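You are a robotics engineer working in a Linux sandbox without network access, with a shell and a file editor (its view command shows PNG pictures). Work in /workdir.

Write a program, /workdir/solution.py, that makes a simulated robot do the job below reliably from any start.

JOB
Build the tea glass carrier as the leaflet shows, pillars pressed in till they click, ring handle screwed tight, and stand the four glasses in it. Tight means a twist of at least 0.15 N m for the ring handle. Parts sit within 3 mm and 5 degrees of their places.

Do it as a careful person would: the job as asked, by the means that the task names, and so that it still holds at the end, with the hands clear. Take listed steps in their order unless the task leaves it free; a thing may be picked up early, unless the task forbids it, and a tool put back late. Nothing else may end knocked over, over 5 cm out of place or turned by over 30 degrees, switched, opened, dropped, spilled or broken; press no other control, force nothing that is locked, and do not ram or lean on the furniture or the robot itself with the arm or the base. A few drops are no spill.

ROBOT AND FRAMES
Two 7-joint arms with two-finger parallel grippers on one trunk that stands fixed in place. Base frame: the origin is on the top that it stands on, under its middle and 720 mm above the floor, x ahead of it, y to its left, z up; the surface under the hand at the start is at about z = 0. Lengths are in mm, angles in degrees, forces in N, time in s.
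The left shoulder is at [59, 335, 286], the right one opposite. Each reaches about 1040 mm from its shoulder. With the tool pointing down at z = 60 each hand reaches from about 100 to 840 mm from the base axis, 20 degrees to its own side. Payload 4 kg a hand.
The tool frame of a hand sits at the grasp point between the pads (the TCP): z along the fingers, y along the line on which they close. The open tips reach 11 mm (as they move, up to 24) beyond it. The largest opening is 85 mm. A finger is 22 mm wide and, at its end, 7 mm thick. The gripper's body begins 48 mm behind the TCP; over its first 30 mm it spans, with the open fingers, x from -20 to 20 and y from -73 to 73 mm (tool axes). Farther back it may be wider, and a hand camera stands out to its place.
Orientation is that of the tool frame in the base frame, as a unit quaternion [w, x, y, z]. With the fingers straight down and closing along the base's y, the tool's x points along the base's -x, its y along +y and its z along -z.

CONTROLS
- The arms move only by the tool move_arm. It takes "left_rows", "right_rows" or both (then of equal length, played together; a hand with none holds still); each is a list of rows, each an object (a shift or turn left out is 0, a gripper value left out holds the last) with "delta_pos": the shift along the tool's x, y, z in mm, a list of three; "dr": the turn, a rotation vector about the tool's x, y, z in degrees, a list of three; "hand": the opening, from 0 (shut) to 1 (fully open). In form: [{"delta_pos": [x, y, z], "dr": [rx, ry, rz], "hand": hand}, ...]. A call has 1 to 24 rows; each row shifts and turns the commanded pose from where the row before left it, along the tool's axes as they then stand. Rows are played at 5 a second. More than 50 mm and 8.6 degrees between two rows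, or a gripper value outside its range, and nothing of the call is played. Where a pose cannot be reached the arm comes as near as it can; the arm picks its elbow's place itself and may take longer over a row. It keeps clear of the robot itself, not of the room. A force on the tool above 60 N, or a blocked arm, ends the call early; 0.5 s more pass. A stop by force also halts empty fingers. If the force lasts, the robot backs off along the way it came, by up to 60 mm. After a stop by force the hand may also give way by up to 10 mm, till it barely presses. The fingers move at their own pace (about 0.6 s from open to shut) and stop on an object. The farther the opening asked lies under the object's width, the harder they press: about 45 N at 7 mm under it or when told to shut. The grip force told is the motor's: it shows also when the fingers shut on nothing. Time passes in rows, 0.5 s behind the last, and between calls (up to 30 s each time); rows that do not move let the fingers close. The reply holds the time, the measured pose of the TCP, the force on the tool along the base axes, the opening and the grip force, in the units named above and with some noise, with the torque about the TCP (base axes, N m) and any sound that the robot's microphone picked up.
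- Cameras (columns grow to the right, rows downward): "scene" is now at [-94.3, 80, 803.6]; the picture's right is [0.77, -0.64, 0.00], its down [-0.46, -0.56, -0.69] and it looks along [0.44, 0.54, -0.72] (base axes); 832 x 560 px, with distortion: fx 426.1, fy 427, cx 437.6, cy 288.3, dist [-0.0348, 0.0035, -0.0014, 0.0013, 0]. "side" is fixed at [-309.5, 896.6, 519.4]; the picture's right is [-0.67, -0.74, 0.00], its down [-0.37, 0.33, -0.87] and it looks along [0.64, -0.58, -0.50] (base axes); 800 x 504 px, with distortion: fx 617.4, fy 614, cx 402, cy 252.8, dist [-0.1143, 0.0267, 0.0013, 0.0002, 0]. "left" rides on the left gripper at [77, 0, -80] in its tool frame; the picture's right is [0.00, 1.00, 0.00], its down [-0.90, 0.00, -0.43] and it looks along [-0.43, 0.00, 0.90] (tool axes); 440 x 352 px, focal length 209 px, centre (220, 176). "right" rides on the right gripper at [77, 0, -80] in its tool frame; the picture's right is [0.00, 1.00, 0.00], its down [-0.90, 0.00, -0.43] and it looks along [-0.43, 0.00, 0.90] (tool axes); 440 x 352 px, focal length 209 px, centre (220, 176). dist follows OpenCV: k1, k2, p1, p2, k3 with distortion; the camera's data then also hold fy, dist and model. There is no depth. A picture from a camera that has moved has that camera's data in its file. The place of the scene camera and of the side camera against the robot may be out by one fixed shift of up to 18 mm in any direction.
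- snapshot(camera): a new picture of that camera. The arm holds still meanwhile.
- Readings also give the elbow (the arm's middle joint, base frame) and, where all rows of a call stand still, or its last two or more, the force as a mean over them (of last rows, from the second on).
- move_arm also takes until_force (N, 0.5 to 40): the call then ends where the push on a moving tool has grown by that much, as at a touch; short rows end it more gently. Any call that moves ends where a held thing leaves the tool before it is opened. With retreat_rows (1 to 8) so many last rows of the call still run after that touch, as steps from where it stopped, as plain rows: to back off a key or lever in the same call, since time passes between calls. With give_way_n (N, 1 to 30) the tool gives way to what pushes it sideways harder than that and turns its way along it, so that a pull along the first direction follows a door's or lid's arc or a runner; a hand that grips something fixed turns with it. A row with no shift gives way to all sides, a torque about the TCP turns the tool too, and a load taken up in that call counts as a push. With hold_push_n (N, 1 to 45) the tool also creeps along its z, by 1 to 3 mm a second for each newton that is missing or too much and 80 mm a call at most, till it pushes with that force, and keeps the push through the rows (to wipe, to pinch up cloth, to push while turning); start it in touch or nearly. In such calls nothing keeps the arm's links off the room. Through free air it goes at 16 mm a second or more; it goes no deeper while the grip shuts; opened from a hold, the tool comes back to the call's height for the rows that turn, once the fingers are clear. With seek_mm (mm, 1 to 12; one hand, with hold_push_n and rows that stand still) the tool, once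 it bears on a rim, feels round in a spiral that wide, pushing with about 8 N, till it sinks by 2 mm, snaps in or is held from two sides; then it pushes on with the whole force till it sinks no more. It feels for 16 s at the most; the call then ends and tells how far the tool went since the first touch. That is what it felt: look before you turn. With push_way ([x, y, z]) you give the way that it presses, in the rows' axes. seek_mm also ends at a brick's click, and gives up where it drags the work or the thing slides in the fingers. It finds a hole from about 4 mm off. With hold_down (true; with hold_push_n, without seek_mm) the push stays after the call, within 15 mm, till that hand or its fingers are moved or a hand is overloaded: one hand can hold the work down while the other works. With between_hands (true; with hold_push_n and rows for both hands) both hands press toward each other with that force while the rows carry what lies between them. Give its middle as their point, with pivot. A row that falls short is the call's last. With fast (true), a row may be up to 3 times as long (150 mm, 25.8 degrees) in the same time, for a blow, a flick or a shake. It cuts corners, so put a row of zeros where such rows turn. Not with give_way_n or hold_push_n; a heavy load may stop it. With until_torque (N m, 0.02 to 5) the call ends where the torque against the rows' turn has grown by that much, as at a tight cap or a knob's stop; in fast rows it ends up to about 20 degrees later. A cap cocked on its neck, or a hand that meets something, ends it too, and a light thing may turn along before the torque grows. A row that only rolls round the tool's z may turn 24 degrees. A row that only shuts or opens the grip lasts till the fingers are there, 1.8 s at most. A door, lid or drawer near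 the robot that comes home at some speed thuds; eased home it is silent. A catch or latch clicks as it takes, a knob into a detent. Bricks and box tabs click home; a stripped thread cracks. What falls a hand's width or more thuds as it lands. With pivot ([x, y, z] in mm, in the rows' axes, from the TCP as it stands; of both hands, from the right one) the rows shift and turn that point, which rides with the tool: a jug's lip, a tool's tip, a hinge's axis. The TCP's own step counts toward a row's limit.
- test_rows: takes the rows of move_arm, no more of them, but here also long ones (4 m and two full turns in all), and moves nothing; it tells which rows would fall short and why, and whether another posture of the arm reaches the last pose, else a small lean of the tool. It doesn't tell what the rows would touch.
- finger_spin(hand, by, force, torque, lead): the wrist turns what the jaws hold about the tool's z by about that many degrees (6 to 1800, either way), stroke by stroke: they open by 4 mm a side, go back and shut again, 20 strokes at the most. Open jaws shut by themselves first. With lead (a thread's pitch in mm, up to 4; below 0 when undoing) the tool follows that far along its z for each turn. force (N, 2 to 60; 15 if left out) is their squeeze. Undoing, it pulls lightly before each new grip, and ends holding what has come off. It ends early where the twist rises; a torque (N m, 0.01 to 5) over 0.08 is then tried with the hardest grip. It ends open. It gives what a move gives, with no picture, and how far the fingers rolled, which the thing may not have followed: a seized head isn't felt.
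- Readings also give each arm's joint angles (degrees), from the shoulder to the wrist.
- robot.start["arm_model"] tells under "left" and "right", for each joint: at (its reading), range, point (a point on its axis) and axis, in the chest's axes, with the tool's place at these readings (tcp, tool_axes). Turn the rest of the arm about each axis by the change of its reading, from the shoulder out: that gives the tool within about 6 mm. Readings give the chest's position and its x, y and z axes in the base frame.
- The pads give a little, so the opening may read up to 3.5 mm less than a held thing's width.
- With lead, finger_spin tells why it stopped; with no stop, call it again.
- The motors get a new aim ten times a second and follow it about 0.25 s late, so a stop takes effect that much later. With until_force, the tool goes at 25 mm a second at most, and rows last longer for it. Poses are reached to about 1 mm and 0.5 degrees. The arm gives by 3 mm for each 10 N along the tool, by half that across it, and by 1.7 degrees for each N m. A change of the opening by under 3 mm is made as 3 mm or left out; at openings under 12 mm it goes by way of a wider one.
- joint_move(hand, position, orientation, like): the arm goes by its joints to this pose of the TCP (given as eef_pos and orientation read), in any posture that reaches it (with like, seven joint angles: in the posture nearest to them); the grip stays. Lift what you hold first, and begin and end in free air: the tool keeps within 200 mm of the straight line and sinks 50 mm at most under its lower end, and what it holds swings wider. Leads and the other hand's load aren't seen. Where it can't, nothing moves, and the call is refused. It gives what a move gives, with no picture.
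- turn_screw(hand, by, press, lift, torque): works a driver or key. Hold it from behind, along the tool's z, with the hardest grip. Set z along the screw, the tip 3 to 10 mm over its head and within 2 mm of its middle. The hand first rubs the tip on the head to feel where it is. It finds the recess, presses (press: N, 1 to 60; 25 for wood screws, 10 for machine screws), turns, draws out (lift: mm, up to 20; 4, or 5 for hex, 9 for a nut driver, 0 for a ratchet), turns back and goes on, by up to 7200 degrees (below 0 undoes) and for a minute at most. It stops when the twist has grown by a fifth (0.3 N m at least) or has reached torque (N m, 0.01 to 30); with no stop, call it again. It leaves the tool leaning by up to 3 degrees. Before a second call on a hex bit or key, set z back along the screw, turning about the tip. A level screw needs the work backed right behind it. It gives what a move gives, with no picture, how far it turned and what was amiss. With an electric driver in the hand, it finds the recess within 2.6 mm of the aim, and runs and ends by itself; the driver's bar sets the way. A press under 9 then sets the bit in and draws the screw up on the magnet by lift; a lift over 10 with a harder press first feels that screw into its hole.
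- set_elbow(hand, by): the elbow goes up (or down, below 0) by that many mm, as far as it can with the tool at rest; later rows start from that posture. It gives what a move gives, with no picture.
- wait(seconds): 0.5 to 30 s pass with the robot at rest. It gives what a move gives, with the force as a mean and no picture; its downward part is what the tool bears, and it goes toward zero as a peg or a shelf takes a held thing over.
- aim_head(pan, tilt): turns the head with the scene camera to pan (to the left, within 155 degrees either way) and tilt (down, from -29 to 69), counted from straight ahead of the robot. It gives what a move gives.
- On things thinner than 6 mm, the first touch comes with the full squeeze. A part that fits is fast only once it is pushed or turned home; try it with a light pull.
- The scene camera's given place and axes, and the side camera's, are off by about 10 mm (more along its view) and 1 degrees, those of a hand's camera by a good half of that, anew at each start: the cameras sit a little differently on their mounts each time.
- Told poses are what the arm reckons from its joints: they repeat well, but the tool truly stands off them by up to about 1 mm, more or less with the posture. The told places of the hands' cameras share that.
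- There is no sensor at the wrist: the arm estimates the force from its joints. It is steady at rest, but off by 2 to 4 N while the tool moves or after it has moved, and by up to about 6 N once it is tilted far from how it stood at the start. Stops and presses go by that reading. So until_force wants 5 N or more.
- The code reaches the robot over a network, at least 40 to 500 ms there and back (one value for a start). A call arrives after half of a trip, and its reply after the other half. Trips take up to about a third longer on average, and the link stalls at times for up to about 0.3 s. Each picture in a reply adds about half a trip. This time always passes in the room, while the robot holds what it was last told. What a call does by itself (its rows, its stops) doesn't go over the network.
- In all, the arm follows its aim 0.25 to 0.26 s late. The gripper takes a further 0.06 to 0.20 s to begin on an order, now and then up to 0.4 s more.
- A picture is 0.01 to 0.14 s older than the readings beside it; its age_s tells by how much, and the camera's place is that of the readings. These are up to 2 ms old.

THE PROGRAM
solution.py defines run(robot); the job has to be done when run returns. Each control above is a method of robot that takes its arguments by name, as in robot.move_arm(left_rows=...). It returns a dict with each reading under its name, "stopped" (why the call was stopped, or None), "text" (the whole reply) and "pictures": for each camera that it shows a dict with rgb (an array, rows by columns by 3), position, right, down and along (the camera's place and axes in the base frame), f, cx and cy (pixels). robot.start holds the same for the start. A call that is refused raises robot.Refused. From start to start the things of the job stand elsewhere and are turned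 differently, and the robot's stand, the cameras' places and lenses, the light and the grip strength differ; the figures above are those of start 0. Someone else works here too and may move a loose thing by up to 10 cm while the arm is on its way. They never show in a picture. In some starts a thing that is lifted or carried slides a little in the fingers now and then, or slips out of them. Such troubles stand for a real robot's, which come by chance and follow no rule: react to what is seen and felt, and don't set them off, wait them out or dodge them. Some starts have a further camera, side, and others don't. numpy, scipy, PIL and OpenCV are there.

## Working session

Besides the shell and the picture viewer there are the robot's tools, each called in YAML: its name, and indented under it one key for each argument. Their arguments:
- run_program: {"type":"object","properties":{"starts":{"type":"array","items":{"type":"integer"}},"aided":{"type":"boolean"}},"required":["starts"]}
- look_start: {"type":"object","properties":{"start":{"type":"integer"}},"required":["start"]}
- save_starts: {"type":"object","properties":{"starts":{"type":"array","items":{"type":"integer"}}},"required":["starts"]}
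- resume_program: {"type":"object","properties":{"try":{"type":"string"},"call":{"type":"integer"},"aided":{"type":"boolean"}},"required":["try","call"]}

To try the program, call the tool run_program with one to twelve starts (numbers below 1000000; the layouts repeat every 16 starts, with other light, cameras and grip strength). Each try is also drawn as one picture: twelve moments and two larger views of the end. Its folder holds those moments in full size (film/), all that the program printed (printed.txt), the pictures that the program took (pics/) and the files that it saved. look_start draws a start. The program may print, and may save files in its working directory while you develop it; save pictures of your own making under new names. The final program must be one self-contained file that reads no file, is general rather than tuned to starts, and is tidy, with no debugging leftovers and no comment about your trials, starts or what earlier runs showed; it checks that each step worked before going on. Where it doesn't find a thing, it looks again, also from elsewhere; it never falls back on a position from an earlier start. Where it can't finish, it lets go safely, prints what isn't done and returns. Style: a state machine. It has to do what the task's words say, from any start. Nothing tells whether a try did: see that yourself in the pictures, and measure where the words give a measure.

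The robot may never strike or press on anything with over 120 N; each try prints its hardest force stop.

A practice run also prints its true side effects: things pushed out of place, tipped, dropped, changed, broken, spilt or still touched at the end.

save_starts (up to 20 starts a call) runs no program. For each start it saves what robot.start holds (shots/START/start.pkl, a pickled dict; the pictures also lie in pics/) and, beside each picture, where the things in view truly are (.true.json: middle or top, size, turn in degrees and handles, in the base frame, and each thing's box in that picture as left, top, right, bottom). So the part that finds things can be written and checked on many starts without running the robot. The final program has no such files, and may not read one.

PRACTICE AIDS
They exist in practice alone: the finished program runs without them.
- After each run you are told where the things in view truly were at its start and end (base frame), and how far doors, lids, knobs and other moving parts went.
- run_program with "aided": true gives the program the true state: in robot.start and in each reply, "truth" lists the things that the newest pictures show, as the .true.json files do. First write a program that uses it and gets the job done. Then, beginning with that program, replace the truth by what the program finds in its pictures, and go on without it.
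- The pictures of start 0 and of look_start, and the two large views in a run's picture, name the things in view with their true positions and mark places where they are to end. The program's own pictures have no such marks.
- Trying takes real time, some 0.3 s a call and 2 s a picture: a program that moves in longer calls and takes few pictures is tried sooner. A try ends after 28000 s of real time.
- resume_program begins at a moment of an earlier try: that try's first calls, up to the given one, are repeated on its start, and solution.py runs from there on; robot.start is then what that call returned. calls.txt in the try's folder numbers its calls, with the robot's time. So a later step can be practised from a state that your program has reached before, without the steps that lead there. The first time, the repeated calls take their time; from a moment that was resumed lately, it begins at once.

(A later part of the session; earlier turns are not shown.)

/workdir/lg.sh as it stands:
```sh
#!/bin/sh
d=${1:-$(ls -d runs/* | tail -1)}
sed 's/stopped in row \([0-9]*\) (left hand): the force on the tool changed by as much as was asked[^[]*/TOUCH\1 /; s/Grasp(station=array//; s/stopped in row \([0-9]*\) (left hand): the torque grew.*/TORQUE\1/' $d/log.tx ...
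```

run_program:
  starts: [80,81,82,83,84,85,86,87]
  aided: true

```text
start 80: the program ran to its end; ended at 1071 s after 769 calls; force stops 0; side effects: none; picture: runs/024_start80/film.png
truly, at the start (base frame, mm): teal hole plate middle [249.0, 425.0, 22.0], turned -90.0 degrees; red sleeve middle [504.0, 252.0, 34.0], turned 98.0 degrees; tea glass middle [107.0, 595.0, 23.0], turned 92.0 degrees; tea glass middle [309.0, 605.0, 52.0], turned 90.0 degrees; tea glass middle [384.0, 580.0, 52.0], turned -90.0 degrees; tea glass middle [551.0, 562.0, 44.0], turned -165.0 degrees; brass pillar middle [217.0, 307.0, 41.0], turned -90.0 degrees; brass pillar middle [217.0, 252.0, 41.0], turned -90.0 degrees; brass pillar middle [272.0, 307.0, 41.0], turned -90.0 degrees; brass pillar middle [272.0, 252.0, 41.0], turned -90.0 degrees; ring handle middle [397.0, 287.0, 18.0], turned -47.0 degrees; milk jug middle [480.0, 0.0, 50.0], turned 60.0 degrees; sugar bowl lid middle [550.0, 125.0, 76.0], turned -90.0 degrees; teaspoon middle [380.0, 90.0, 7.0], turned 93.0 degrees; teaspoon middle [420.0, 90.0, 7.0], turned 86.0 degrees; mug middle [383.0, 775.0, 124.0], turned -128.0 degrees
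truly, at the end (base frame, mm): teal hole plate middle [430.0, 426.0, 74.0], turned -90.0 degrees; red sleeve middle [429.0, 426.0, 102.0], turned -27.0 degrees; tea glass middle [107.0, 595.0, 23.0], turned 92.0 degrees; tea glass middle [309.0, 605.0, 52.0], turned 90.0 degrees; tea glass middle [384.0, 580.0, 52.0], turned -90.0 degrees; tea glass middle [551.0, 562.0, 44.0], turned -165.0 degrees; brass pillar middle [494.0, 426.0, 49.0], turned -73.0 degrees; brass pillar middle [366.0, 425.0, 49.0], turned -8.0 degrees; brass pillar middle [430.0, 361.0, 49.0], turned -82.0 degrees; brass pillar middle [430.0, 489.0, 49.0], turned 0.0 degrees; ring handle middle [397.0, 288.0, 18.0], turned -47.0 degrees; carrier base middle [430.0, 425.0, 73.0], turned -90.0 degrees; pale parts board middle [342.0, 425.0, 11.0], turned -90.0 degrees; mug middle [383.0, 775.0, 124.0], turned -128.0 degrees; glass carrier leaflet middle [665.0, 425.0, 133.0], turned -90.0 degrees; mug middle [314.0, 782.0, 124.0], turned -114.0 degrees

start 81: the program ran to its end; ended at 1497 s after 1277 calls; force stops 0; side effects: none; picture: runs/024_start81/film.png
truly, at the start (base frame, mm): teal hole plate middle [249.0, 225.0, 22.0], turned -90.0 degrees; red sleeve middle [538.0, 137.0, 25.0], turned -114.0 degrees; tea glass middle [185.0, 398.0, 52.0], turned -70.0 degrees; tea glass middle [299.0, 380.0, 52.0], turned -90.0 degrees; tea glass middle [384.0, 380.0, 52.0], turned -90.0 degrees; tea glass middle [469.0, 380.0, 52.0], turned -90.0 degrees; brass pillar middle [217.0, 107.0, 41.0], turned -90.0 degrees; brass pillar middle [217.0, 52.0, 41.0], turned -90.0 degrees; brass pillar middle [272.0, 107.0, 41.0], turned -90.0 degrees; brass pillar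 middle [272.0, 52.0, 41.0], turned -90.0 degrees; ring handle middle [514.0, 49.0, 13.0], turned -149.0 degrees; tea cup middle [473.0, 581.0, 116.0], turned -97.0 degrees; tea cup middle [547.0, 573.0, 116.0], turned -92.0 degrees; mug middle [383.0, 575.0, 124.0], turned -128.0 degrees; serving tray middle [450.0, 650.0, 100.0], turned -90.0 degrees; mug middle [314.0, 582.0, 124.0], turned -114.0 degrees
truly, at the end (base frame, mm): teal hole plate middle [429.0, 225.0, 74.0], turned -90.0 degrees; red sleeve middle [474.0, 191.0, 54.0], turned -97.0 degrees; tea glass middle [185.0, 398.0, 52.0], turned -70.0 degrees; tea glass middle [299.0, 380.0, 52.0], turned -90.0 degrees; tea glass middle [384.0, 380.0, 52.0], turned -90.0 degrees; tea glass middle [469.0, 380.0, 52.0], turned -90.0 degrees; brass pillar middle [493.0, 225.0, 49.0], turned -75.0 degrees; brass pillar middle [429.0, 161.0, 49.0], turned -45.0 degrees; brass pillar middle [365.0, 225.0, 49.0], turned -90.0 degrees; brass pillar middle [429.0, 289.0, 49.0], turned -45.0 degrees; ring handle middle [515.0, 49.0, 13.0], turned -149.0 degrees; glass carrier leaflet middle [665.0, 225.0, 133.0], turned -90.0 degrees; carrier base middle [429.0, 225.0, 73.0], turned -90.0 degrees; pale parts board middle [342.0, 225.0, 11.0], turned -90.0 degrees; tea bag middle [382.0, -325.0, 4.0], turned 24.0 degrees; saucer middle [275.0, -270.0, 9.0], turned -90.0 degrees

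start 82: the program ran to its end; ended at 905 s after 609 calls; force stops 0; side effects: none; picture: runs/024_start82/film.png
truly, at the start (base frame, mm): teal hole plate middle [249.0, 225.0, 22.0], turned -90.0 degrees; red sleeve middle [493.0, 107.0, 34.0], turned 129.0 degrees; tea glass middle [203.0, 349.0, 52.0], turned -14.0 degrees; tea glass middle [299.0, 380.0, 52.0], turned -90.0 degrees; tea glass middle [384.0, 380.0, 52.0], turned -90.0 degrees; tea glass middle [460.0, 354.0, 52.0], turned -84.0 degrees; brass pillar middle [217.0, 107.0, 41.0], turned -90.0 degrees; brass pillar middle [217.0, 52.0, 41.0], turned -90.0 degrees; brass pillar middle [272.0, 107.0, 41.0], turned -90.0 degrees; brass pillar middle [272.0, 52.0, 41.0], turned -90.0 degrees; ring handle middle [384.0, 33.0, 18.0], turned -167.0 degrees; mug middle [383.0, 575.0, 124.0], turned -128.0 degrees; mug middle [314.0, 582.0, 124.0], turned -114.0 degrees; tea cup middle [472.0, 581.0, 116.0], turned -97.0 degrees; tea cup middle [547.0, 574.0, 116.0], turned -92.0 degrees; sugar bowl lid middle [550.0, -75.0, 76.0], turned -90.0 degrees
truly, at the end (base frame, mm): teal hole plate middle [430.0, 225.0, 74.0], turned -91.0 degrees; red sleeve middle [430.0, 225.0, 102.0], turned 120.0 degrees; tea glass middle [203.0, 349.0, 52.0], turned -14.0 degrees; tea glass middle [299.0, 380.0, 52.0], turned -90.0 degrees; tea glass middle [384.0, 380.0, 52.0], turned -90.0 degrees; tea glass middle [460.0, 354.0, 52.0], turned -84.0 degrees; brass pillar middle [365.0, 225.0, 49.0], turned -90.0 degrees; brass pillar middle [429.0, 161.0, 49.0], turned -45.0 degrees; brass pillar middle [493.0, 225.0, 49.0], turned -59.0 degrees; brass pillar middle [430.0, 289.0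, 49.0], turned -75.0 degrees; ring handle middle [384.0, 33.0, 18.0], turned -167.0 degrees; carrier base middle [429.0, 225.0, 73.0], turned -90.0 degrees; pale parts board middle [342.0, 225.0, 11.0], turned -90.0 degrees; glass carrier leaflet middle [665.0, 225.0, 133.0], turned -90.0 degrees; sugar bowl lid middle [550.0, -75.0, 76.0], turned -90.0 degrees; tea bag middle [382.0, -325.0, 4.0], turned 24.0 degrees

start 83: the program ran to its end; ended at 1873 s after 1277 calls; force stops 0; side effects: none; picture: runs/024_start83/film.png
truly, at the start (base frame, mm): teal hole plate middle [249.0, 175.0, 22.0], turned -90.0 degrees; red sleeve middle [537.0, 20.0, 11.0], turned -89.0 degrees; tea glass middle [206.0, 338.0, 52.0], turned -95.0 degrees; tea glass middle [299.0, 330.0, 52.0], turned -90.0 degrees; tea glass middle [429.0, 292.0, 52.0], turned -175.0 degrees; tea glass middle [546.0, 319.0, 43.0], turned 79.0 degrees; brass pillar middle [217.0, 57.0, 41.0], turned -90.0 degrees; brass pillar middle [217.0, 2.0, 41.0], turned -90.0 degrees; brass pillar middle [272.0, 57.0, 41.0], turned -90.0 degrees; brass pillar middle [272.0, 2.0, 41.0], turned -90.0 degrees; ring handle middle [411.0, 0.0, 18.0], turned 146.0 degrees; mug middle [383.0, 525.0, 124.0], turned -128.0 degrees; tea cup middle [473.0, 531.0, 116.0], turned -97.0 degrees; tea cup middle [547.0, 523.0, 116.0], turned -92.0 degrees; mug middle [314.0, 532.0, 124.0], turned -114.0 degrees; serving tray middle [450.0, 600.0, 100.0], turned -90.0 degrees
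truly, at the end (base frame, mm): teal hole plate middle [249.0, 175.0, 22.0], turned -90.0 degrees; red sleeve middle [537.0, 20.0, 11.0], turned -89.0 degrees; tea glass middle [206.0, 338.0, 52.0], turned -95.0 degrees; tea glass middle [299.0, 330.0, 52.0], turned -90.0 degrees; tea glass middle [429.0, 292.0, 52.0], turned -175.0 degrees; tea glass middle [546.0, 319.0, 43.0], turned 79.0 degrees; brass pillar middle [365.0, 175.0, 49.0], turned -90.0 degrees; brass pillar middle [347.0, 44.0, 16.0], turned 60.0 degrees; brass pillar middle [493.0, 174.0, 49.0], turned -120.0 degrees; brass pillar middle [429.0, 111.0, 49.0], turned -76.0 degrees; ring handle middle [410.0, 0.0, 18.0], turned 146.0 degrees; carrier base middle [429.0, 175.0, 73.0], turned -90.0 degrees; pale parts board middle [342.0, 175.0, 11.0], turned -90.0 degrees; milk jug middle [480.0, -250.0, 50.0], turned 60.0 degrees; sugar bowl lid middle [550.0, -125.0, 76.0], turned -90.0 degrees; saucer middle [275.0, -320.0, 9.0], turned -90.0 degrees

start 84: the program ran to its end; ended at 2019 s after 1929 calls; force stops 0; side effects: none; picture: runs/024_start84/film.png
truly, at the start (base frame, mm): teal hole plate middle [249.0, 225.0, 22.0], turned -90.0 degrees; red sleeve middle [373.0, 64.0, 34.0], turned -109.0 degrees; tea glass middle [193.0, 396.0, 52.0], turned 175.0 degrees; tea glass middle [299.0, 380.0, 52.0], turned -90.0 degrees; tea glass middle [401.0, 363.0, 52.0], turned 48.0 degrees; tea glass middle [549.0, 370.0, 43.0], turned -139.0 degrees; brass pillar middle [217.0, 107.0, 41.0], turned -90.0 degrees; brass pillar middle [217.0, 52.0, 41.0], turned -90.0 degrees; brass pillar middle [272.0, 107.0, 41.0], turned -90.0 degrees; brass pillar middle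 [272.0, 52.0, 41.0], turned -90.0 degrees; ring handle middle [490.0, 56.0, 18.0], turned -35.0 degrees; mug middle [383.0, 575.0, 124.0], turned -128.0 degrees; mug middle [314.0, 582.0, 124.0], turned -114.0 degrees; tea cup middle [473.0, 581.0, 116.0], turned -97.0 degrees; tea cup middle [547.0, 573.0, 116.0], turned -92.0 degrees; serving tray middle [450.0, 650.0, 100.0], turned -90.0 degrees
truly, at the end (base frame, mm): teal hole plate middle [249.0, 225.0, 22.0], turned -90.0 degrees; red sleeve middle [373.0, 64.0, 34.0], turned -109.0 degrees; tea glass middle [193.0, 396.0, 52.0], turned 175.0 degrees; tea glass middle [299.0, 380.0, 52.0], turned -90.0 degrees; tea glass middle [401.0, 363.0, 52.0], turned 48.0 degrees; tea glass middle [550.0, 370.0, 43.0], turned -139.0 degrees; brass pillar middle [365.0, 225.0, 49.0], turned -90.0 degrees; brass pillar middle [493.0, 225.0, 49.0], turned -45.0 degrees; brass pillar middle [429.0, 94.0, 16.0], turned -91.0 degrees; brass pillar middle [429.0, 161.0, 49.0], turned -60.0 degrees; ring handle middle [491.0, 55.0, 18.0], turned -35.0 degrees; sugar bowl lid middle [550.0, -75.0, 76.0], turned -90.0 degrees; carrier base middle [429.0, 225.0, 73.0], turned -90.0 degrees; glass carrier leaflet middle [667.0, 224.0, 133.0], turned -90.0 degrees; pale parts board middle [342.0, 225.0, 11.0], turned -90.0 degrees; sugar bowl middle [550.0, -75.0, 33.0], turned -90.0 degrees

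start 85: the program ran to its end; ended at 1553 s after 995 calls; force stops 0; side effects: none; picture: runs/024_start85/film.png
truly, at the start (base frame, mm): teal hole plate middle [249.0, 225.0, 22.0], turned -90.0 degrees; red sleeve middle [487.0, 12.0, 34.0], turned 78.0 degrees; tea glass middle [198.0, 396.0, 52.0], turned 85.0 degrees; tea glass middle [306.0, 350.0, 52.0], turned -122.0 degrees; tea glass middle [384.0, 380.0, 52.0], turned -90.0 degrees; tea glass middle [494.0, 387.0, 52.0], turned 28.0 degrees; brass pillar middle [217.0, 107.0, 41.0], turned -90.0 degrees; brass pillar middle [217.0, 52.0, 41.0], turned -90.0 degrees; brass pillar middle [272.0, 107.0, 41.0], turned -90.0 degrees; brass pillar middle [272.0, 52.0, 41.0], turned -90.0 degrees; ring handle middle [366.0, 70.0, 18.0], turned -46.0 degrees; mug middle [383.0, 575.0, 124.0], turned -128.0 degrees; tea cup middle [473.0, 581.0, 116.0], turned -97.0 degrees; mug middle [314.0, 582.0, 124.0], turned -114.0 degrees; serving tray middle [450.0, 650.0, 100.0], turned -90.0 degrees; tea cup middle [547.0, 573.0, 116.0], turned -92.0 degrees
truly, at the end (base frame, mm): teal hole plate middle [252.0, 222.0, 22.0], turned -91.0 degrees; red sleeve middle [487.0, 12.0, 34.0], turned 78.0 degrees; tea glass middle [198.0, 396.0, 52.0], turned 85.0 degrees; tea glass middle [306.0, 350.0, 52.0], turned -122.0 degrees; tea glass middle [384.0, 380.0, 52.0], turned -90.0 degrees; tea glass middle [494.0, 387.0, 52.0], turned 28.0 degrees; brass pillar middle [493.0, 225.0, 49.0], turned -45.0 degrees; brass pillar middle [429.0, 161.0, 49.0], turned -45.0 degrees; brass pillar middle [462.0, 89.0, 16.0], turned 121.0 degrees; brass pillar middle [365.0, 225.0, 49.0],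 turned -15.0 degrees; ring handle middle [366.0, 70.0, 18.0], turned -46.0 degrees; carrier base middle [429.0, 225.0, 73.0], turned -90.0 degrees; glass carrier leaflet middle [665.0, 225.0, 133.0], turned -90.0 degrees; sugar bowl lid middle [550.0, -75.0, 76.0], turned -90.0 degrees; pale parts board middle [342.0, 225.0, 11.0], turned -90.0 degrees; tea bag middle [382.0, -325.0, 4.0], turned 24.0 degrees

start 86: the program ran to its end; ended at 710 s after 638 calls; force stops 0; side effects: none; picture: runs/024_start86/film.png
truly, at the start (base frame, mm): teal hole plate middle [249.0, 275.0, 22.0], turned -90.0 degrees; red sleeve middle [534.0, 137.0, 25.0], turned -40.0 degrees; tea glass middle [206.0, 453.0, 52.0], turned 76.0 degrees; tea glass middle [299.0, 430.0, 52.0], turned -90.0 degrees; tea glass middle [384.0, 430.0, 52.0], turned -90.0 degrees; tea glass middle [458.0, 424.0, 52.0], turned -108.0 degrees; brass pillar middle [217.0, 157.0, 41.0], turned -90.0 degrees; brass pillar middle [217.0, 102.0, 41.0], turned -90.0 degrees; brass pillar middle [272.0, 157.0, 41.0], turned -90.0 degrees; brass pillar middle [272.0, 102.0, 41.0], turned -90.0 degrees; ring handle middle [395.0, 81.0, 18.0], turned -28.0 degrees; mug middle [383.0, 625.0, 124.0], turned -128.0 degrees; mug middle [314.0, 632.0, 124.0], turned -114.0 degrees; tea cup middle [473.0, 631.0, 116.0], turned -97.0 degrees; tea cup middle [547.0, 623.0, 116.0], turned -92.0 degrees; serving tray middle [450.0, 700.0, 100.0], turned -90.0 degrees
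truly, at the end (base frame, mm): teal hole plate middle [430.0, 274.0, 74.0], turned -89.0 degrees; red sleeve middle [430.0, 275.0, 102.0], turned 5.0 degrees; tea glass middle [206.0, 453.0, 52.0], turned 76.0 degrees; tea glass middle [299.0, 430.0, 52.0], turned -90.0 degrees; tea glass middle [384.0, 430.0, 52.0], turned -90.0 degrees; tea glass middle [458.0, 424.0, 52.0], turned -108.0 degrees; brass pillar middle [430.0, 211.0, 49.0], turned -90.0 degrees; brass pillar middle [494.0, 275.0, 49.0], turned -45.0 degrees; brass pillar middle [430.0, 339.0, 49.0], turned -29.0 degrees; brass pillar middle [366.0, 275.0, 49.0], turned -67.0 degrees; ring handle middle [396.0, 81.0, 18.0], turned -28.0 degrees; carrier base middle [430.0, 275.0, 73.0], turned -90.0 degrees; pale parts board middle [342.0, 275.0, 11.0], turned -90.0 degrees; glass carrier leaflet middle [665.0, 275.0, 133.0], turned -90.0 degrees; sugar bowl lid middle [550.0, -25.0, 76.0], turned -90.0 degrees; tea bag middle [382.0, -275.0, 4.0], turned 24.0 degrees

start 87: the program ran to its end; ended at 1096 s after 851 calls; force stops 0; side effects: none; picture: runs/024_start87/film.png
truly, at the start (base frame, mm): teal hole plate middle [249.0, 225.0, 22.0], turned -90.0 degrees; red sleeve middle [506.0, 19.0, 34.0], turned -61.0 degrees; tea glass middle [190.0, 387.0, 52.0], turned 59.0 degrees; tea glass middle [273.0, 371.0, 52.0], turned 107.0 degrees; tea glass middle [384.0, 380.0, 52.0], turned -90.0 degrees; tea glass middle [469.0, 380.0, 52.0], turned -90.0 degrees; brass pillar middle [217.0, 107.0, 41.0], turned -90.0 degrees; brass pillar middle [217.0, 52.0, 41.0], turned -90.0 degrees; brass pillar middle [272.0, 107.0, 41.0], turned -90.0 degrees; brass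 pillar middle [272.0, 52.0, 41.0], turned -90.0 degrees; ring handle middle [393.0, 16.0, 16.0], turned 25.0 degrees; mug middle [383.0, 575.0, 124.0], turned -128.0 degrees; tea cup middle [473.0, 581.0, 116.0], turned -97.0 degrees; mug middle [314.0, 582.0, 124.0], turned -114.0 degrees; tea cup middle [547.0, 573.0, 116.0], turned -92.0 degrees; serving tray middle [450.0, 650.0, 100.0], turned -90.0 degrees
truly, at the end (base frame, mm): teal hole plate middle [430.0, 225.0, 74.0], turned -90.0 degrees; red sleeve middle [429.0, 225.0, 102.0], turned -21.0 degrees; tea glass middle [190.0, 387.0, 52.0], turned 59.0 degrees; tea glass middle [273.0, 371.0, 52.0], turned 107.0 degrees; tea glass middle [384.0, 380.0, 52.0], turned -90.0 degrees; tea glass middle [469.0, 380.0, 52.0], turned -90.0 degrees; brass pillar middle [493.0, 225.0, 49.0], turned -19.0 degrees; brass pillar middle [429.0, 161.0, 49.0], turned -75.0 degrees; brass pillar middle [429.0, 289.0, 49.0], turned -44.0 degrees; brass pillar middle [365.0, 225.0, 49.0], turned -90.0 degrees; ring handle middle [393.0, 16.0, 16.0], turned 25.0 degrees; carrier base middle [429.0, 225.0, 73.0], turned -90.0 degrees; glass carrier leaflet middle [655.0, 216.0, 133.0], turned -90.0 degrees; pale parts board middle [342.0, 225.0, 11.0], turned -90.0 degrees; sugar bowl lid middle [550.0, -75.0, 76.0], turned -90.0 degrees; tea bag middle [382.0, -325.0, 4.0], turned 24.0 degrees
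```

```bash
cd /workdir && grep -a -E "Setback|HEARD|UNW|DROPPED|Not done|is built" runs/024*/log.txt | cut -c10-170
```

```text
start80/log.txt:DROPPED pillar [380.3 333.5 142.4]
start80/log.txt:Setback: dropped on purpose.
start80/log.txt:DROPPED plate [394.6 424.8 200.2]
start80/log.txt:Setback: dropped on purpose.
start80/log.txt:UNWIND [ 67.8  19.9 125.1 135.2 -49.   55.4 146.1]
start80/log.txt:UNWOUND [14.1 -0.9 31.9 88.6  0.3 92.2  1.2] [359.8 425.3 409.1]
start80/log.txt:Setback: the plate does not show in its place.
start80/log.txt:HEARD 761.9 : thud
start80/log.txt:DROPPED sleeve [504.6 250.2 232.9]
start80/log.txt:Setback: dropped on purpose.
start80/log.txt:Setback: row 1 steps farther than a row can; nothing moved.
start80/log.txt:Setback: the sleeve does not go in.
start80/log.txt:Not done: 1 x ring handle, 4 x glass.
start81/log.txt:DROPPED pillar [273.5  51.4 158.8]
start81/log.txt:Setback: dropped on purpose.
start81/log.txt:DROPPED plate [395.9 225.6 200.9]
start81/log.txt:Setback: dropped on purpose.
start81/log.txt:UNWIND [133.1 -43.3 112.1  91.   27.5  95.   94.1]
start81/log.txt:UNWOUND [25.3  0.7  6.3 87.1  0.1 92.2  1.4] [362.4 224.8 408.9]
start81/log.txt:UNWIND [131.3 -44.6 135.7  71.2   8.5  88.4  68.7]
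start81/log.txt:UNWOUND [25.3  0.7  6.6 87.2 -0.1 92.1  1.3] [363.1 224.5 408.3]
start81/log.txt:Setback: the plate does not show in its place.
start81/log.txt:UNWIND [133.2 -32.1  81.3  82.6  32.2 101.2 -46.6]
start81/log.txt:UNWOUND [22.5  0.8  3.5 86.9  0.1 92.4  1.3] [362.6 224.8 409.6]
start81/log.txt:UNWIND [134.1 -42.1 115.   91.   26.2  94.1  95.7]
start81/log.txt:UNWOUND [23.   0.8  4.  87.   0.  92.3  1.3] [362.2 224.5 409. ]
start81/log.txt:UNWIND [131.4 -44.6 135.9  71.2   8.3  88.2  68.9]
start81/log.txt:UNWOUND [21.7  0.7  3.  87.  -0.2 92.2  1.2] [362.6 225.1 409.4]
start81/log.txt:HEARD 595.0 : thud
start81/log.txt:DROPPED sleeve [430.4 224.5 233.2]
start81/log.txt:Setback: dropped on purpose.
start81/log.txt:UNWIND [130.7  31.7  97.1 134.    0.9  32.4 -98.2]
start81/log.txt:UNWOUND [21.1  1.   2.3 86.8 -0.1 92.5  1.3] [362.7 224.8 409.4]
start81/log.txt:Setback: the fingers did not close on the sleeve.
start81/log.txt:Setback: the fingers did not close on the sleeve.
start81/log.txt:Setback: the fingers did not close on the sleeve.
start81/log.txt:Setback: the fingers did not close on the sleeve.
start81/log.txt:Setback: the fingers did not close on the sleeve.
start81/log.txt:UNWIND [ 127.7   15.9   80.2  134.    32.1   37.8 -133.7]
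start81/log.txt:UNWOUND [37.4  0.4 18.6 87.5  0.1 92.2  1. ] [362.7 224.8 408.6]
start81/log.txt:Setback: the fingers did not close on the sleeve.
start81/log.txt:Setback: the fingers did not close on the sleeve.
start81/log.txt:Setback: the fingers did not close on the sleeve.
start81/log.txt:Setback: the fingers did not close on the sleeve.
start81/log.txt:Not done: 1 x sleeve, 1 x ring handle, 4 x glass.
start82/log.txt:HEARD 321.6 : thud
start82/log.txt:DROPPED pillar [271.7 107.4 158.6]
start82/log.txt:Setback: dropped on purpose.
start82/log.txt:HEARD 492.4 : thud
start82/log.txt:DROPPED plate [421.1 226.9 200.9]
start82/log.txt:Setback: dropped on purpose.
start82/log.txt:Setback: the plate does not show in its place.
start82/log.txt:HEARD 764.3 : thud
start82/log.txt:DROPPED sleeve [492.9 106.8 231.9]
start82/log.txt:Setback: dropped on purpose.
start82/log.txt:Not done: 1 x ring handle, 4 x glass.
start83/log.txt:DROPPED pillar [417.8 127.8 156.9]
start83/log.txt:Setback: dropped on purpose.
start83/log.txt:UNWIND [ 125.4   27.    80.1  126.9   13.    38.6 -118.6]
start83/log.txt:UNWOUND [21.6  3.6 -6.1 84.1  0.6 92.2  0.2] [362.1 174.8 408.9]
start83/log.txt:Setback: the hand finds no way to put the pillar in.
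start83/log.txt:Setback: the hand finds no way to put the pillar in.
start83/log.txt:Setback: the hand finds no way to put the pillar in.
start83/log.txt:Setback: the hand finds no way to put the pillar in.
start83/log.txt:Setback: the hand finds no way to put the pillar in.
start83/log.txt:Setback: the hand finds no way to put the pillar in.
start83/log.txt:Setback: the hand finds no way to put the pillar in.
start83/log.txt:Setback: the hand finds no way to put the pillar in.
start83/log.txt:Setback: the hand finds no way to put the pillar in.
start83/log.txt:Setback: the hand finds no way to put the pillar in.
start83/log.txt:Not done: 1 x pillar, 1 x plate, 1 x sleeve, 1 x ring handle, 4 x glass.
start84/log.txt:DROPPED pillar [328.5 171.8 159. ]
start84/log.txt:Setback: dropped on purpose.
start84/log.txt:Setback: the move was stopped (stopped in row 4 (left hand): the arm was blocked (forearm on something outside); the commanded pose is now the me
start84/log.txt:UNWIND [ 46.9  -0.4 135.8 138.5 -32.   66.1 108.7]
start84/log.txt:UNWOUND [30.9  0.6 12.3 87.4 -0.3 92.2  1.3] [362.  224.8 408.6]
start84/log.txt:Setback: the hand finds no way to put the pillar in.
start84/log.txt:Setback: the hand finds no way to put the pillar in.
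start84/log.txt:Setback: the hand finds no way to put the pillar in.
start84/log.txt:Setback: the hand finds no way to put the pillar in.
start84/log.txt:Setback: the hand finds no way to put the pillar in.
start84/log.txt:Setback: the hand finds no way to put the pillar in.
start84/log.txt:Setback: the hand finds no way to put the pillar in.
start84/log.txt:Setback: the hand finds no way to put the pillar in.
start84/log.txt:Not done: 1 x pillar, 1 x plate, 1 x sleeve, 1 x ring handle, 4 x glass.
start85/log.txt:HEARD 277.2 : thud
start85/log.txt:DROPPED pillar [319.4 162.4 157.9]
start85/log.txt:Setback: dropped on purpose.
start85/log.txt:Setback: the pillar is not where it was.
start85/log.txt:UNWIND [ 131.1   28.3   47.   131.7   25.9   51.9 -134.6]
start85/log.txt:UNWOUND [13.2  7.5  1.9 81.5 -0.1 90.9  0.8] [422.4 254.8 399. ]
start85/log.txt:UNWIND [-121.3   33.8 -132.1  131.2   25.2   74.6  -83.3]
start85/log.txt:UNWOUND [  2.2   1.4 -17.4  86.5   0.6  92.3   0.3] [361.8 224.7 408.9]
start85/log.txt:Setback: the hand finds no way to the pillar.
start85/log.txt:Setback: the fingers did not close on the pillar.
start85/log.txt:Setback: the fingers did not close on the pillar.
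start85/log.txt:UNWIND [ -90.4   -8.8 -134.1  110.8   -6.9   63.3   49. ]
start85/log.txt:UNWOUND [ -8.9   1.8 -28.8  86.3   0.8  92.1   0.1] [362.5 224.3 408.5]
start85/log.txt:Setback: no pillar is in sight.
start85/log.txt:Setback: the pillar is not where it was.
start85/log.txt:Setback: the fingers did not close on the pillar.
start85/log.txt:UNWIND [124.7 -18.6 133.2 112.3 -14.1  56.8  47.8]
start85/log.txt:UNWOUND [43.7  0.1 25.3 87.7 -0.3 92.1  1.7] [362.6 225.1 409. ]
start85/log.txt:Setback: the hand finds no way to the pillar.
start85/log.txt:Setback: the pillar is not where it was.
start85/log.txt:Not done: 1 x pillar, 1 x plate, 1 x sleeve, 1 x ring handle, 4 x glass.
start86/log.txt:DROPPED pillar [407.5 196.9 128.5]
start86/log.txt:Setback: dropped on purpose.
start86/log.txt:DROPPED plate [369.8 275.3 200.3]
start86/log.txt:Setback: dropped on purpose.
start86/log.txt:HEARD 510.5 : thud
start86/log.txt:DROPPED sleeve [482.2 205.9 232.1]
start86/log.txt:Setback: dropped on purpose.
start86/log.txt:Not done: 1 x ring handle, 4 x glass.
start87/log.txt:DROPPED pillar [349.4 138.8 142.5]
start87/log.txt:Setback: dropped on purpose.
start87/log.txt:Setback: the fingers met something on their way to the pillar.
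start87/log.txt:Setback: the pillar is not where it was.
start87/log.txt:UNWIND [168.2 -49.  115.5  74.6  36.7 100.8  70. ]
start87/log.txt:UNWOUND [23.1  0.7  4.  87.   0.  92.2  1.1] [362.6 224.  409.5]
start87/log.txt:DROPPED plate [291.6 225.1 201.3]
start87/log.txt:Setback: dropped on purpose.
start87/log.txt:Setback: the plate does not show in its place.
start87/log.txt:DROPPED sleeve [506.6  17.7 205.6]
start87/log.txt:Setback: dropped on purpose.
start87/log.txt:Not done: 1 x ring handle, 4 x glass.
```

```bash
cd /workdir && ./lg.sh runs/024_start83 | awk '/DROPPED/{f=1} f' | head -90; echo ......; ./lg.sh runs/024_start84 | awk '/DROPPED/{f=1} f' | head -70
```

```text
DROPPED pillar [417.8 127.8 156.9]
Setback: dropped on purpose.
== recover 291.9
== survey 298.4
board [341.88 175.36   9.  ] -0.034116794320560646 0.8849557522123894
base [428.74 174.98  28.99] -0.00 sup 1.00 n 132
UNWIND [ 125.4   27.    80.1  126.9   13.    38.6 -118.6]
UNWOUND [21.6  3.6 -6.1 84.1  0.6 92.2  0.2] [362.1 174.8 408.9]
base [429.27 175.24  29.  ] 0.03 sup 0.97 n 528
seated? pillar 5 [ 1.43 -0.36  1.1 ] tilt 1.0 score -0.02
seated? pillar 5 [-0.56  1.35  1.29] tilt 1.1 score -0.05
plate [248.69 175.36  25.32] 0.2 0.98 [248.69 175.36  25.  ]
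   plate [248.69 175.36  25.  ] 0 1.0
   pillar [272.54  57.48  40.5 ] 0 0.63
   sleeve [537.38  20.75  10.59] 94 0.61
   ring handle [410.17   1.48  18.19] 101 0.51
   glass [299.2  330.28  51.5 ] 0 0.67
   glass [429.14 292.59  51.5 ] 0 0.67
   glass [205.15 338.81  51.51] 0 0.51
   glass [547.06 319.55  45.19] 43 0.44
   pillar [392.79  40.81  15.82] 90 0.34
MOUNT cost 0.35728890933848634
== fetch 426.1
refit pillar [272.19  57.3   40.5 ] d [-0.35 -0.18 -0.  ] tilt 0.0 sup 1.00 n 29 score 0.76
      v59 true-est [-0.2 -0.3  0.5] tilt 0/0.0
MOUNT cost 0.37528185571891176
plan MOUNT ([ 0.,  0., 12.]), width=14, depth=10.5, yaw=255, lean=0, bank=0, play=26)
refit pillar [272.13  57.19  40.5 ] d [-0.07 -0.11 -0.  ] tilt 0.0 sup 0.97 n 64 score 0.75
      v60 true-est [-0.1 -0.2  0.5] tilt 0/0.0
refit pillar [272.08  57.13  40.5 ] d [-0.04 -0.06  0.  ] tilt 0.0 sup 0.88 n 107 score 0.73
      v61 true-est [-0.1 -0.1  0.5] tilt 0/0.0
gripped 14.0 29.1 [0.8 0.7 0. ] [ 0.01  0.07 -0.1 ]
== mount 452.7
goal (array([493.28, 175.27,  48.48]), -30)
held pillar [ 0.03  0.   25.9 ] [ 0.04  0.02 -0.02  0.02  0.15 -0.  ] 0.75 [ 0.13 -0.06 -0.12 -0.09  1.45  0.  ] 0.89 n 37 14.0
      v62 true-est [ 0.6  0.1 -0.6] tilt 0/0.3 moved 0.1
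base [429.19 175.11  29.  ] 0.09 sup 1.00 n 79
held pillar [ 0.07  0.02 25.88] [ 0.25  0.    0.07 -0.    0.03  0.  ] 0.74 [ 0.55  0.05  0.13  0.02  0.42 -0.  ] 0.72 n 36 14.0
      v63 true-est [ 0.5 -0.4  0.7] tilt 0/0.4 moved 0.3
base [429.4  175.16  28.99] 0.11 sup 1.00 n 147
lower [-0.3  -0.26  0.75] [-2.  -1.   0.2] TOUCH4 []
press [493.3 174.7  75. ] [-5.6  0.2 13.7] None []
press [493.  175.1  72.1] [-7.2  1.3 20.2] None [': snap']
== check 477.3
base [429.46 175.53  29.  ] -0.01 sup 0.99 n 235
seated? pillar 2 [0.08 0.04 0.24] tilt 0.4 score 0.71
== fetch 484.5
refit pillar [392.91  41.18  15.59] d [ 0.12  0.37 -0.23] tilt 87.9 sup 0.73 n 207 score 0.39
      v68 true-est [-0.9 -1.2 -0.7] tilt 90/87.9
MOUNT cost 100.0
LAY cost 100.0
MOUNT cost 100.0
LAY cost 1.8519423861847717
plan LAY ([0., 0., 0.]), width=57.0, depth=8, yaw=270, lean=0, bank=0, play=12)
refit pillar [392.81  41.    15.79] d [-0.1  -0.18 -0.9 ] tilt 88.5 sup 0.76 n 260 score 0.45
      v69 true-est [-0.8 -1.  -0.5] tilt 90/88.5
refit pillar [392.74  40.91  15.56] d [-0.07 -0.09 -0.93] tilt 89.1 sup 0.77 n 324 score 0.45
      v70 true-est [-0.7 -0.9 -0.3] tilt 90/89.1
gripped 56.8 28.7 [-0.2 -1.8  1.4] [ 0.86  0.19 -0.05]
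== put_down 516.5
goal (array([347.6 ,  44.45,  16.  ]), -60)
held pillar [-0.15  0.   13.9 ] [ 0.14  0.08  0.04  0.01 -0.   -0.02] 0.70 [-0.35  0.03  1.37  0.01 -0.03 -0.02] 0.70 n 33 56.8
      v71 true-est [-0.1 -1.5 -0.2] tilt 91/90.0 moved 0.2
lower [-0.38 -0.14  3.16] [-0.9 -1.9 -0.2] TOUCH6 []
== fetch 530.5
refit pillar [340.19  39.92  16.56] d [-7.41 -4.53  0.56] tilt 90.6 sup 0.73 n 191 score 0.43
      v74 true-est [-0.2 -0.9 -0.6] tilt 90/90.6
MOUNT cost 100.0
LAY cost 1.5746116428386439
plan LAY ([0., 0., 0.]), width=14, depth=8, yaw=180, lean=0, bank=0, play=18)
refit pillar [340.11  39.79  16.1 ] d [-0.09 -0.14 -0.46] tilt 90.7 sup 0.73 n 253 score 0.52
      v75 true-est [-0.1 -0.8 -0.3] tilt 90/90.7
refit pillar [340.13  39.73  15.66] d [ 0.02 -0.06 -0.6 ] tilt 89.6 sup 0.73 n 307 score 0.59
      v76 true-est [-0.1 -0.7 -0.1] tilt 90/89.6
gripped 14.0 28.5 [ 0.3 -0.5  0.7] [-0.63  0.17 -0.9 ]
== put_down 566.4
goal (array([347.6 ,  44.45,  16.  ]), -60)
held pillar [ 0.43  0.   17.68] [ 0.1  -0.15  0.04 -0.    0.01 -0.01] 0.70 [-0.94 -0.26  2.16 -0.   -0.82  0.03] 0.93 n 44 14.0
      v77 true-est [-0.8 -0.4 -0.2] tilt 91/90.2 moved 0.2
lower [-0.85  0.44  3.38] [-0.9 -0.5  1.6] TOUCH6 []
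== fetch 578.5
elbow 95 650.7 [-0.17  0.16 -0.79] [ -7.4  30.3 -33.6 123.9 -19.5  24.8 146.2]
refit pillar [342.51  42.57  15.56] d [-5.1  -1.89 -0.44] tilt 88.9 sup 0.78 n 188 score 0.47
      v80 true-est [-0.5 -0.6 -0.4] tilt 90/88.9
MOUNT cost 100.0
LAY cost 1.2731320626017386
plan LAY ([0., 0., 0.]), width=14, depth=8, yaw=180, lean=0, bank=0, play=18)
refit pillar [342.56  42.55  15.42] d [ 0.05 -0.02 -0.96] tilt 88.8 sup 0.77 n 252 score 0.50
      v81 true-est [-0.6 -0.6 -0.4] tilt 90/88.8
refit pillar [342.72  42.66  15.26] d [ 0.16  0.11 -1.13] tilt 88.8 sup 0.80 n 310 score 0.57
......
DROPPED pillar [328.5 171.8 159. ]
Setback: dropped on purpose.
== recover 246.4
== survey 251.4
board [341.29 224.43   9.  ] 0.07717749463655496 0.8632478632478633
base [428.01 224.58  28.93] 0.02 sup 1.00 n 122
base [428.27 224.94  28.94] 0.10 sup 0.98 n 488
seated? pillar 5 [-0.24  1.27  1.23] tilt 1.1 score -0.05
plate [248.48 224.14  26.73] 0.3 0.93 [248.48 224.14  25.  ]
   plate [248.48 224.14  25.  ] 0 1.0
   sleeve [373.68  63.75  34.  ] 0 0.59
   glass [400.37 363.63  51.5 ] 0 0.7
   glass [298.38 380.5   51.51] 0 0.64
   glass [191.68 394.87  51.5 ] 0 0.55
   glass [548.69 369.07  43.74] 43 0.47
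   ring handle [489.99  55.82  16.82] 105 0.4
   pillar [314.72 105.5   16.66] 90 0.34
== fetch 337.4
refit pillar [315.29 105.96  16.45] d [ 0.56  0.46 -0.21] tilt 89.4 sup 0.70 n 185 score 0.42
      v67 true-est [-0.3  0.  -0.5] tilt 90/89.4
MOUNT cost 100.0
LAY cost 100.0
MOUNT cost 100.0
LAY cost 7.522132678221728
plan LAY ([ 0.,  0., 14.]), width=14, depth=8, yaw=180, lean=-15, bank=0, play=10)
refit pillar [314.79 105.74  16.35] d [-0.49 -0.22 -0.1 ] tilt 88.3 sup 0.65 n 239 score 0.55
      v68 true-est [ 0.2  0.3 -0.6] tilt 90/88.3
refit pillar [314.53 105.52  16.11] d [-0.26 -0.22 -0.45] tilt 89.7 sup 0.64 n 303 score 0.66
      v69 true-est [ 0.5  0.5 -0.1] tilt 90/89.7
gripped 13.5 42.2 [0.  0.3 1.6] [ 0.02 -0.4   0.19]
== put_down 364.9
goal (array([428.53,  93.64,  15.99]), 0)
held pillar [-8.19 -0.   23.72] [ 0.01  0.13 -0.    0.   -0.01  0.01] 0.59 [ 0.73  0.32 -1.29 -0.    0.94 -0.02] 0.84 n 32 13.5
      v70 true-est [-1.3 -0.8 -0. ] tilt 90/89.9 moved 0.1
lower [ 0.13 -0.28  3.09] [-1.8  0.7  2.1] TOUCH6 []
== fetch 376.2
refit pillar [427.69  92.57  16.29] d [-0.84 -1.07  0.3 ] tilt 88.5 sup 0.86 n 180 score 0.40
      v73 true-est [-0.7  0.4 -0.5] tilt 90/88.5
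MOUNT cost 100.0
LAY cost 7.703837312002296
plan LAY ([0., 0., 0.]), width=14, depth=8, yaw=180, lean=0, bank=0, play=18)
refit pillar [427.66  92.49  16.33] d [-0.03 -0.09 -0.17] tilt 88.5 sup 0.85 n 241 score 0.43
      v74 true-est [-0.7  0.5 -0.5] tilt 90/88.5
refit pillar [427.83  92.5   16.02] d [ 0.17  0.01 -0.49] tilt 89.2 sup 0.81 n 304 score 0.57
      v75 true-est [-0.8  0.5 -0.3] tilt 90/89.2
gripped 13.5 43.1 [ 1.3 -0.3  2.1] [ 0.37 -0.3   0.1 ]
== put_down 398.7
goal (array([428.53,  93.64,  15.99]), 0)
held pillar [-0.33  0.   18.54] [0.08 0.09 0.03 0.   0.03 0.01] 0.24 [ 1.17  0.4  -1.12  0.    1.43  0.03] 0.45 n 44 13.5
      v76 true-est [-0.4 -0.5 -0.3] tilt 91/90.2 moved 0.1
lower [ 0.82 -0.34  3.65] [-0.7 -0.7  1.3] TOUCH6 []
== fetch 407.4
refit pillar [428.93  92.26  16.43] d [ 0.41 -1.38  0.44] tilt 88.9 sup 0.86 n 182 score 0.43
      v79 true-est [-0.9 -0.3 -0.4] tilt 90/88.9
MOUNT cost 100.0
LAY cost 7.610184012786205
plan LAY ([0., 0., 0.]), width=14, depth=8, yaw=180, lean=0, bank=0, play=18)
refit pillar [428.99  92.19  16.37] d [ 0.05 -0.08 -0.06] tilt 89.4 sup 0.86 n 243 score 0.44
      v80 true-est [-1.  -0.2 -0.4] tilt 90/89.4
refit pillar [428.99  92.16  16.31] d [ 0.01 -0.02 -0.06] tilt 89.4 sup 0.82 n 301 score 0.57
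      v81 true-est [-1.  -0.2 -0.3] tilt 90/89.4
gripped 13.5 42.9 [ 0.4 -0.7  1.4] [ 0.01 -0.26  0.  ]
== put_down 429.9
goal (array([428.53,  93.64,  15.99]), 0)
held pillar [-0.08  0.   18.39] [0.03 0.17 0.01 0.   0.03 0.  ] 0.38 [ 0.97  0.49 -1.34  0.    1.86  0.  ] 0.61 n 44 13.5
      v82 true-est [-0.9 -0.6 -0.2] tilt 90/89.9 moved 0.2
lower [-0.72  0.69  3.71] [-0.3  0.3  2.1] TOUCH6 []
== fetch 438.5
refit pillar [427.8   93.03  16.8 ] d [-0.73 -0.61  0.81] tilt 88.6 sup 0.89 n 180 score 0.41
      v85 true-est [-0.8 -0.  -0.8] tilt 90/88.6
```

```bash
cd /workdir && ./lg.sh runs/024_start85 | awk '/DROPPED/{f=1} f' | grep -v -E "^ +(glass|plate|sleeve|ring)|^base|^board|^plate" | head -120
```

```text
DROPPED pillar [319.4 162.4 157.9]
Setback: dropped on purpose.
== recover 278.6
== survey 284.4
seated? pillar 5 [-0.72  1.45  1.24] tilt 1.2 score -0.03
   pillar [293.33 180.44  31.61] 94 0.21
== fetch 372.7
refit pillar [294.54 179.96  31.87] d [ 1.21 -0.48  0.26] tilt 94.7 sup 0.47 n 186 score 0.09
      v67 true-est [ 0.7 -3.4 -6.6] tilt 114/94.4
Setback: the pillar is not where it was.
== recover 390.5
== survey 396.4
UNWIND [ 131.1   28.3   47.   131.7   25.9   51.9 -134.6]
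UNWOUND [13.2  7.5  1.9 81.5 -0.1 90.9  0.8] [422.4 254.8 399. ]
seated? pillar 5 [0.67 1.59 1.08] tilt 1.1 score -0.04
elbow 74 670.1 [-0.63 -0.54  0.11] [ -93.4   24.5 -141.7  131.7   16.    69.1  -61.5]
UNWIND [-121.3   33.8 -132.1  131.2   25.2   74.6  -83.3]
UNWOUND [  2.2   1.4 -17.4  86.5   0.6  92.3   0.3] [361.8 224.7 408.9]
   pillar [296.08 181.12  28.26] 82 0.21
== fetch 515.4
refit pillar [294.79 181.44  26.56] d [-1.3   0.31 -1.7 ] tilt 81.7 sup 0.40 n 176 score 0.32
      v88 true-est [-0.8 -4.4 -1.6] tilt 114/81.7
MOUNT cost 100.0
LAY cost 100.0
MOUNT cost 100.0
LAY cost 100.0
Setback: the hand finds no way to the pillar.
== recover 535.4
== survey 541.9
seated? pillar 5 [0.36 1.82 2.02] tilt 1.5 score 0.01
   pillar [296.33 180.08  31.9 ] 96 0.22
== fetch 643.5
refit pillar [297.17 180.24  30.39] d [ 0.83  0.16 -1.51] tilt 98.7 sup 0.45 n 185 score 0.27
      v109 true-est [-3.2 -3.2 -5.4] tilt 114/98.7
MOUNT cost 100.0
LAY cost 8.553849332798086
plan LAY ([0., 0., 0.]), width=14, depth=8, yaw=0, lean=-10, bank=0, play=18)
refit pillar [297.09 180.23  30.17] d [-0.07 -0.01 -0.22] tilt 99.8 sup 0.45 n 242 score 0.23
      v110 true-est [-3.1 -3.2 -5.2] tilt 114/99.8
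refit pillar [297.04 180.54  29.33] d [-0.05  0.31 -0.83] tilt 99.6 sup 0.42 n 291 score 0.28
      v111 true-est [-3.  -3.5 -4.3] tilt 114/99.6
gripped 0.0 18.7 [0.4 2.6 8.4] [-0.11  0.97  3.26]
Setback: the fingers did not close on the pillar.
== recover 673.1
== survey 679.3
seated? pillar 5 [-0.02  1.68  1.81] tilt 1.2 score 0.00
   pillar [295.24 178.22  31.53] 94 0.2
== fetch 780.0
refit pillar [295.49 178.12  31.97] d [ 0.25 -0.1   0.44] tilt 97.6 sup 0.44 n 188 score 0.25
      v132 true-est [-1.5 -3.1 -8. ] tilt 114/97.6
MOUNT cost 100.0
LAY cost 8.203920912100829
plan LAY ([0., 0., 0.]), width=14, depth=8, yaw=0, lean=-20, bank=0, play=18)
refit pillar [295.09 179.18  26.95] d [-0.4   1.05 -5.02] tilt 84.0 sup 0.44 n 244 score 0.30
      v133 true-est [-1.1 -4.2 -2.9] tilt 114/84.0
refit pillar [294.53 178.9   27.63] d [-0.56 -0.27  0.68] tilt 83.8 sup 0.43 n 291 score 0.28
      v134 true-est [-0.5 -3.9 -3.6] tilt 114/83.8
gripped 0.0 18.7 [-0.9  3.3 11.3] [1.74 1.16 3.22]
Setback: the fingers did not close on the pillar.
== recover 827.5
== survey 833.9
elbow 131 679.8 [-0.21 -0.45  0.12] [-25.4  21.1 -51.9 104.6  17.2  61.4   4.9]
elbow 82 626.7 [-0.37  0.14 -0.08] [-76.6  36.8 -92.  119.7  22.3  47.7  95.9]
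seated? pillar 5 [-0.55  1.84  1.6 ] tilt 1.3 score 0.00
UNWIND [ -90.4   -8.8 -134.1  110.8   -6.9   63.3   49. ]
UNWOUND [ -8.9   1.8 -28.8  86.3   0.8  92.1   0.1] [362.5 224.3 408.5]
Setback: no pillar is in sight.
== recover 943.0
== survey 956.6
seated? pillar 5 [-0.45  2.03  1.12] tilt 1.5 score 0.00
   pillar [297.12 179.18  29.8 ] 96 0.27
== fetch 1064.2
refit pillar [296.65 178.52  31.82] d [-0.47 -0.66  2.02] tilt 97.2 sup 0.41 n 200 score 0.13
      v173 true-est [-1.1 -3.2 -5.8] tilt 114/96.3
Setback: the pillar is not where it was.
== recover 1083.8
== survey 1089.6
seated? pillar 5 [1.11 1.44 1.18] tilt 1.5 score 0.01
   pillar [297.12 178.19  31.49] 95 0.22
== fetch 1194.0
refit pillar [297.44 178.91  29.28] d [ 0.32  0.72 -2.21] tilt 97.5 sup 0.46 n 190 score 0.42
      v194 true-est [-1.4 -2.9 -5.3] tilt 114/97.5
MOUNT cost 100.0
LAY cost 9.267580316371994
plan LAY ([0., 0., 0.]), width=14, depth=8, yaw=0, lean=-10, bank=0, play=18)
refit pillar [297.43 178.78  29.1 ] d [-0.02 -0.13 -0.18] tilt 98.9 sup 0.47 n 253 score 0.29
      v195 true-est [-1.4 -2.8 -5.1] tilt 114/98.9
refit pillar [297.02 178.86  29.09] d [-0.41  0.08 -0.01] tilt 99.3 sup 0.47 n 307 score 0.33
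      v196 true-est [-1.  -2.9 -5.1] tilt 114/99.3
gripped 0.0 18.5 [-0.4  2.9  8.2] [0.03 0.42 3.46]
Setback: the fingers did not close on the pillar.
== recover 1230.5
== survey 1236.6
elbow 101 691.8 [-0.13  0.14  0.09] [ 80.6 -16.2 102.2 135.  -32.   38.9 137.7]
UNWIND [124.7 -18.6 133.2 112.3 -14.1  56.8  47.8]
UNWOUND [43.7  0.1 25.3 87.7 -0.3 92.1  1.7] [362.6 225.1 409. ]
seated? pillar 5 [0.81 1.36 0.63] tilt 1.0 score 0.00
elbow 84 670.0 [ 0.66 -0.47 -0.08] [ 47.3 -24.5  27.9 119.4  12.7  89.   42.3]
   pillar [297.8  177.66  30.86] 97 0.27
== fetch 1356.0
refit pillar [297.14 178.18  26.31] d [-0.66  0.52 -4.55] tilt 84.2 sup 0.41 n 195 score 0.15
      v217 true-est [-0.1 -4.2 -2.3] tilt 114/84.2
MOUNT cost 100.0
LAY cost 100.0
MOUNT cost 100.0
LAY cost 100.0
Setback: the hand finds no way to the pillar.
== recover 1374.8
== survey 1381.1
seated? pillar 5 [0.34 1.94 1.84] tilt 1.5 score 0.01
   pillar [298.8  176.77  28.68] 97 0.22
== fetch 1478.7
refit pillar [299.24 177.05  29.51] d [0.44 0.28 0.83] tilt 99.2 sup 0.50 n 188 score 0.29
      v238 true-est [-2.2 -3.  -5.5] tilt 114/99.2
MOUNT cost 100.0
LAY cost 9.163803001253473
plan LAY ([0., 0., 0.]), width=14, depth=8, yaw=0, lean=0, bank=0, play=18)
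refit pillar [298.72 177.18  29.59] d [-0.53  0.13  0.08] tilt 99.3 sup 0.48 n 245 score 0.27
      v239 true-est [-1.7 -3.2 -5.6] tilt 114/99.3
refit pillar [298.43 177.22  29.55] d [-0.29  0.04 -0.04] tilt 99.6 sup 0.51 n 295 score 0.34
```

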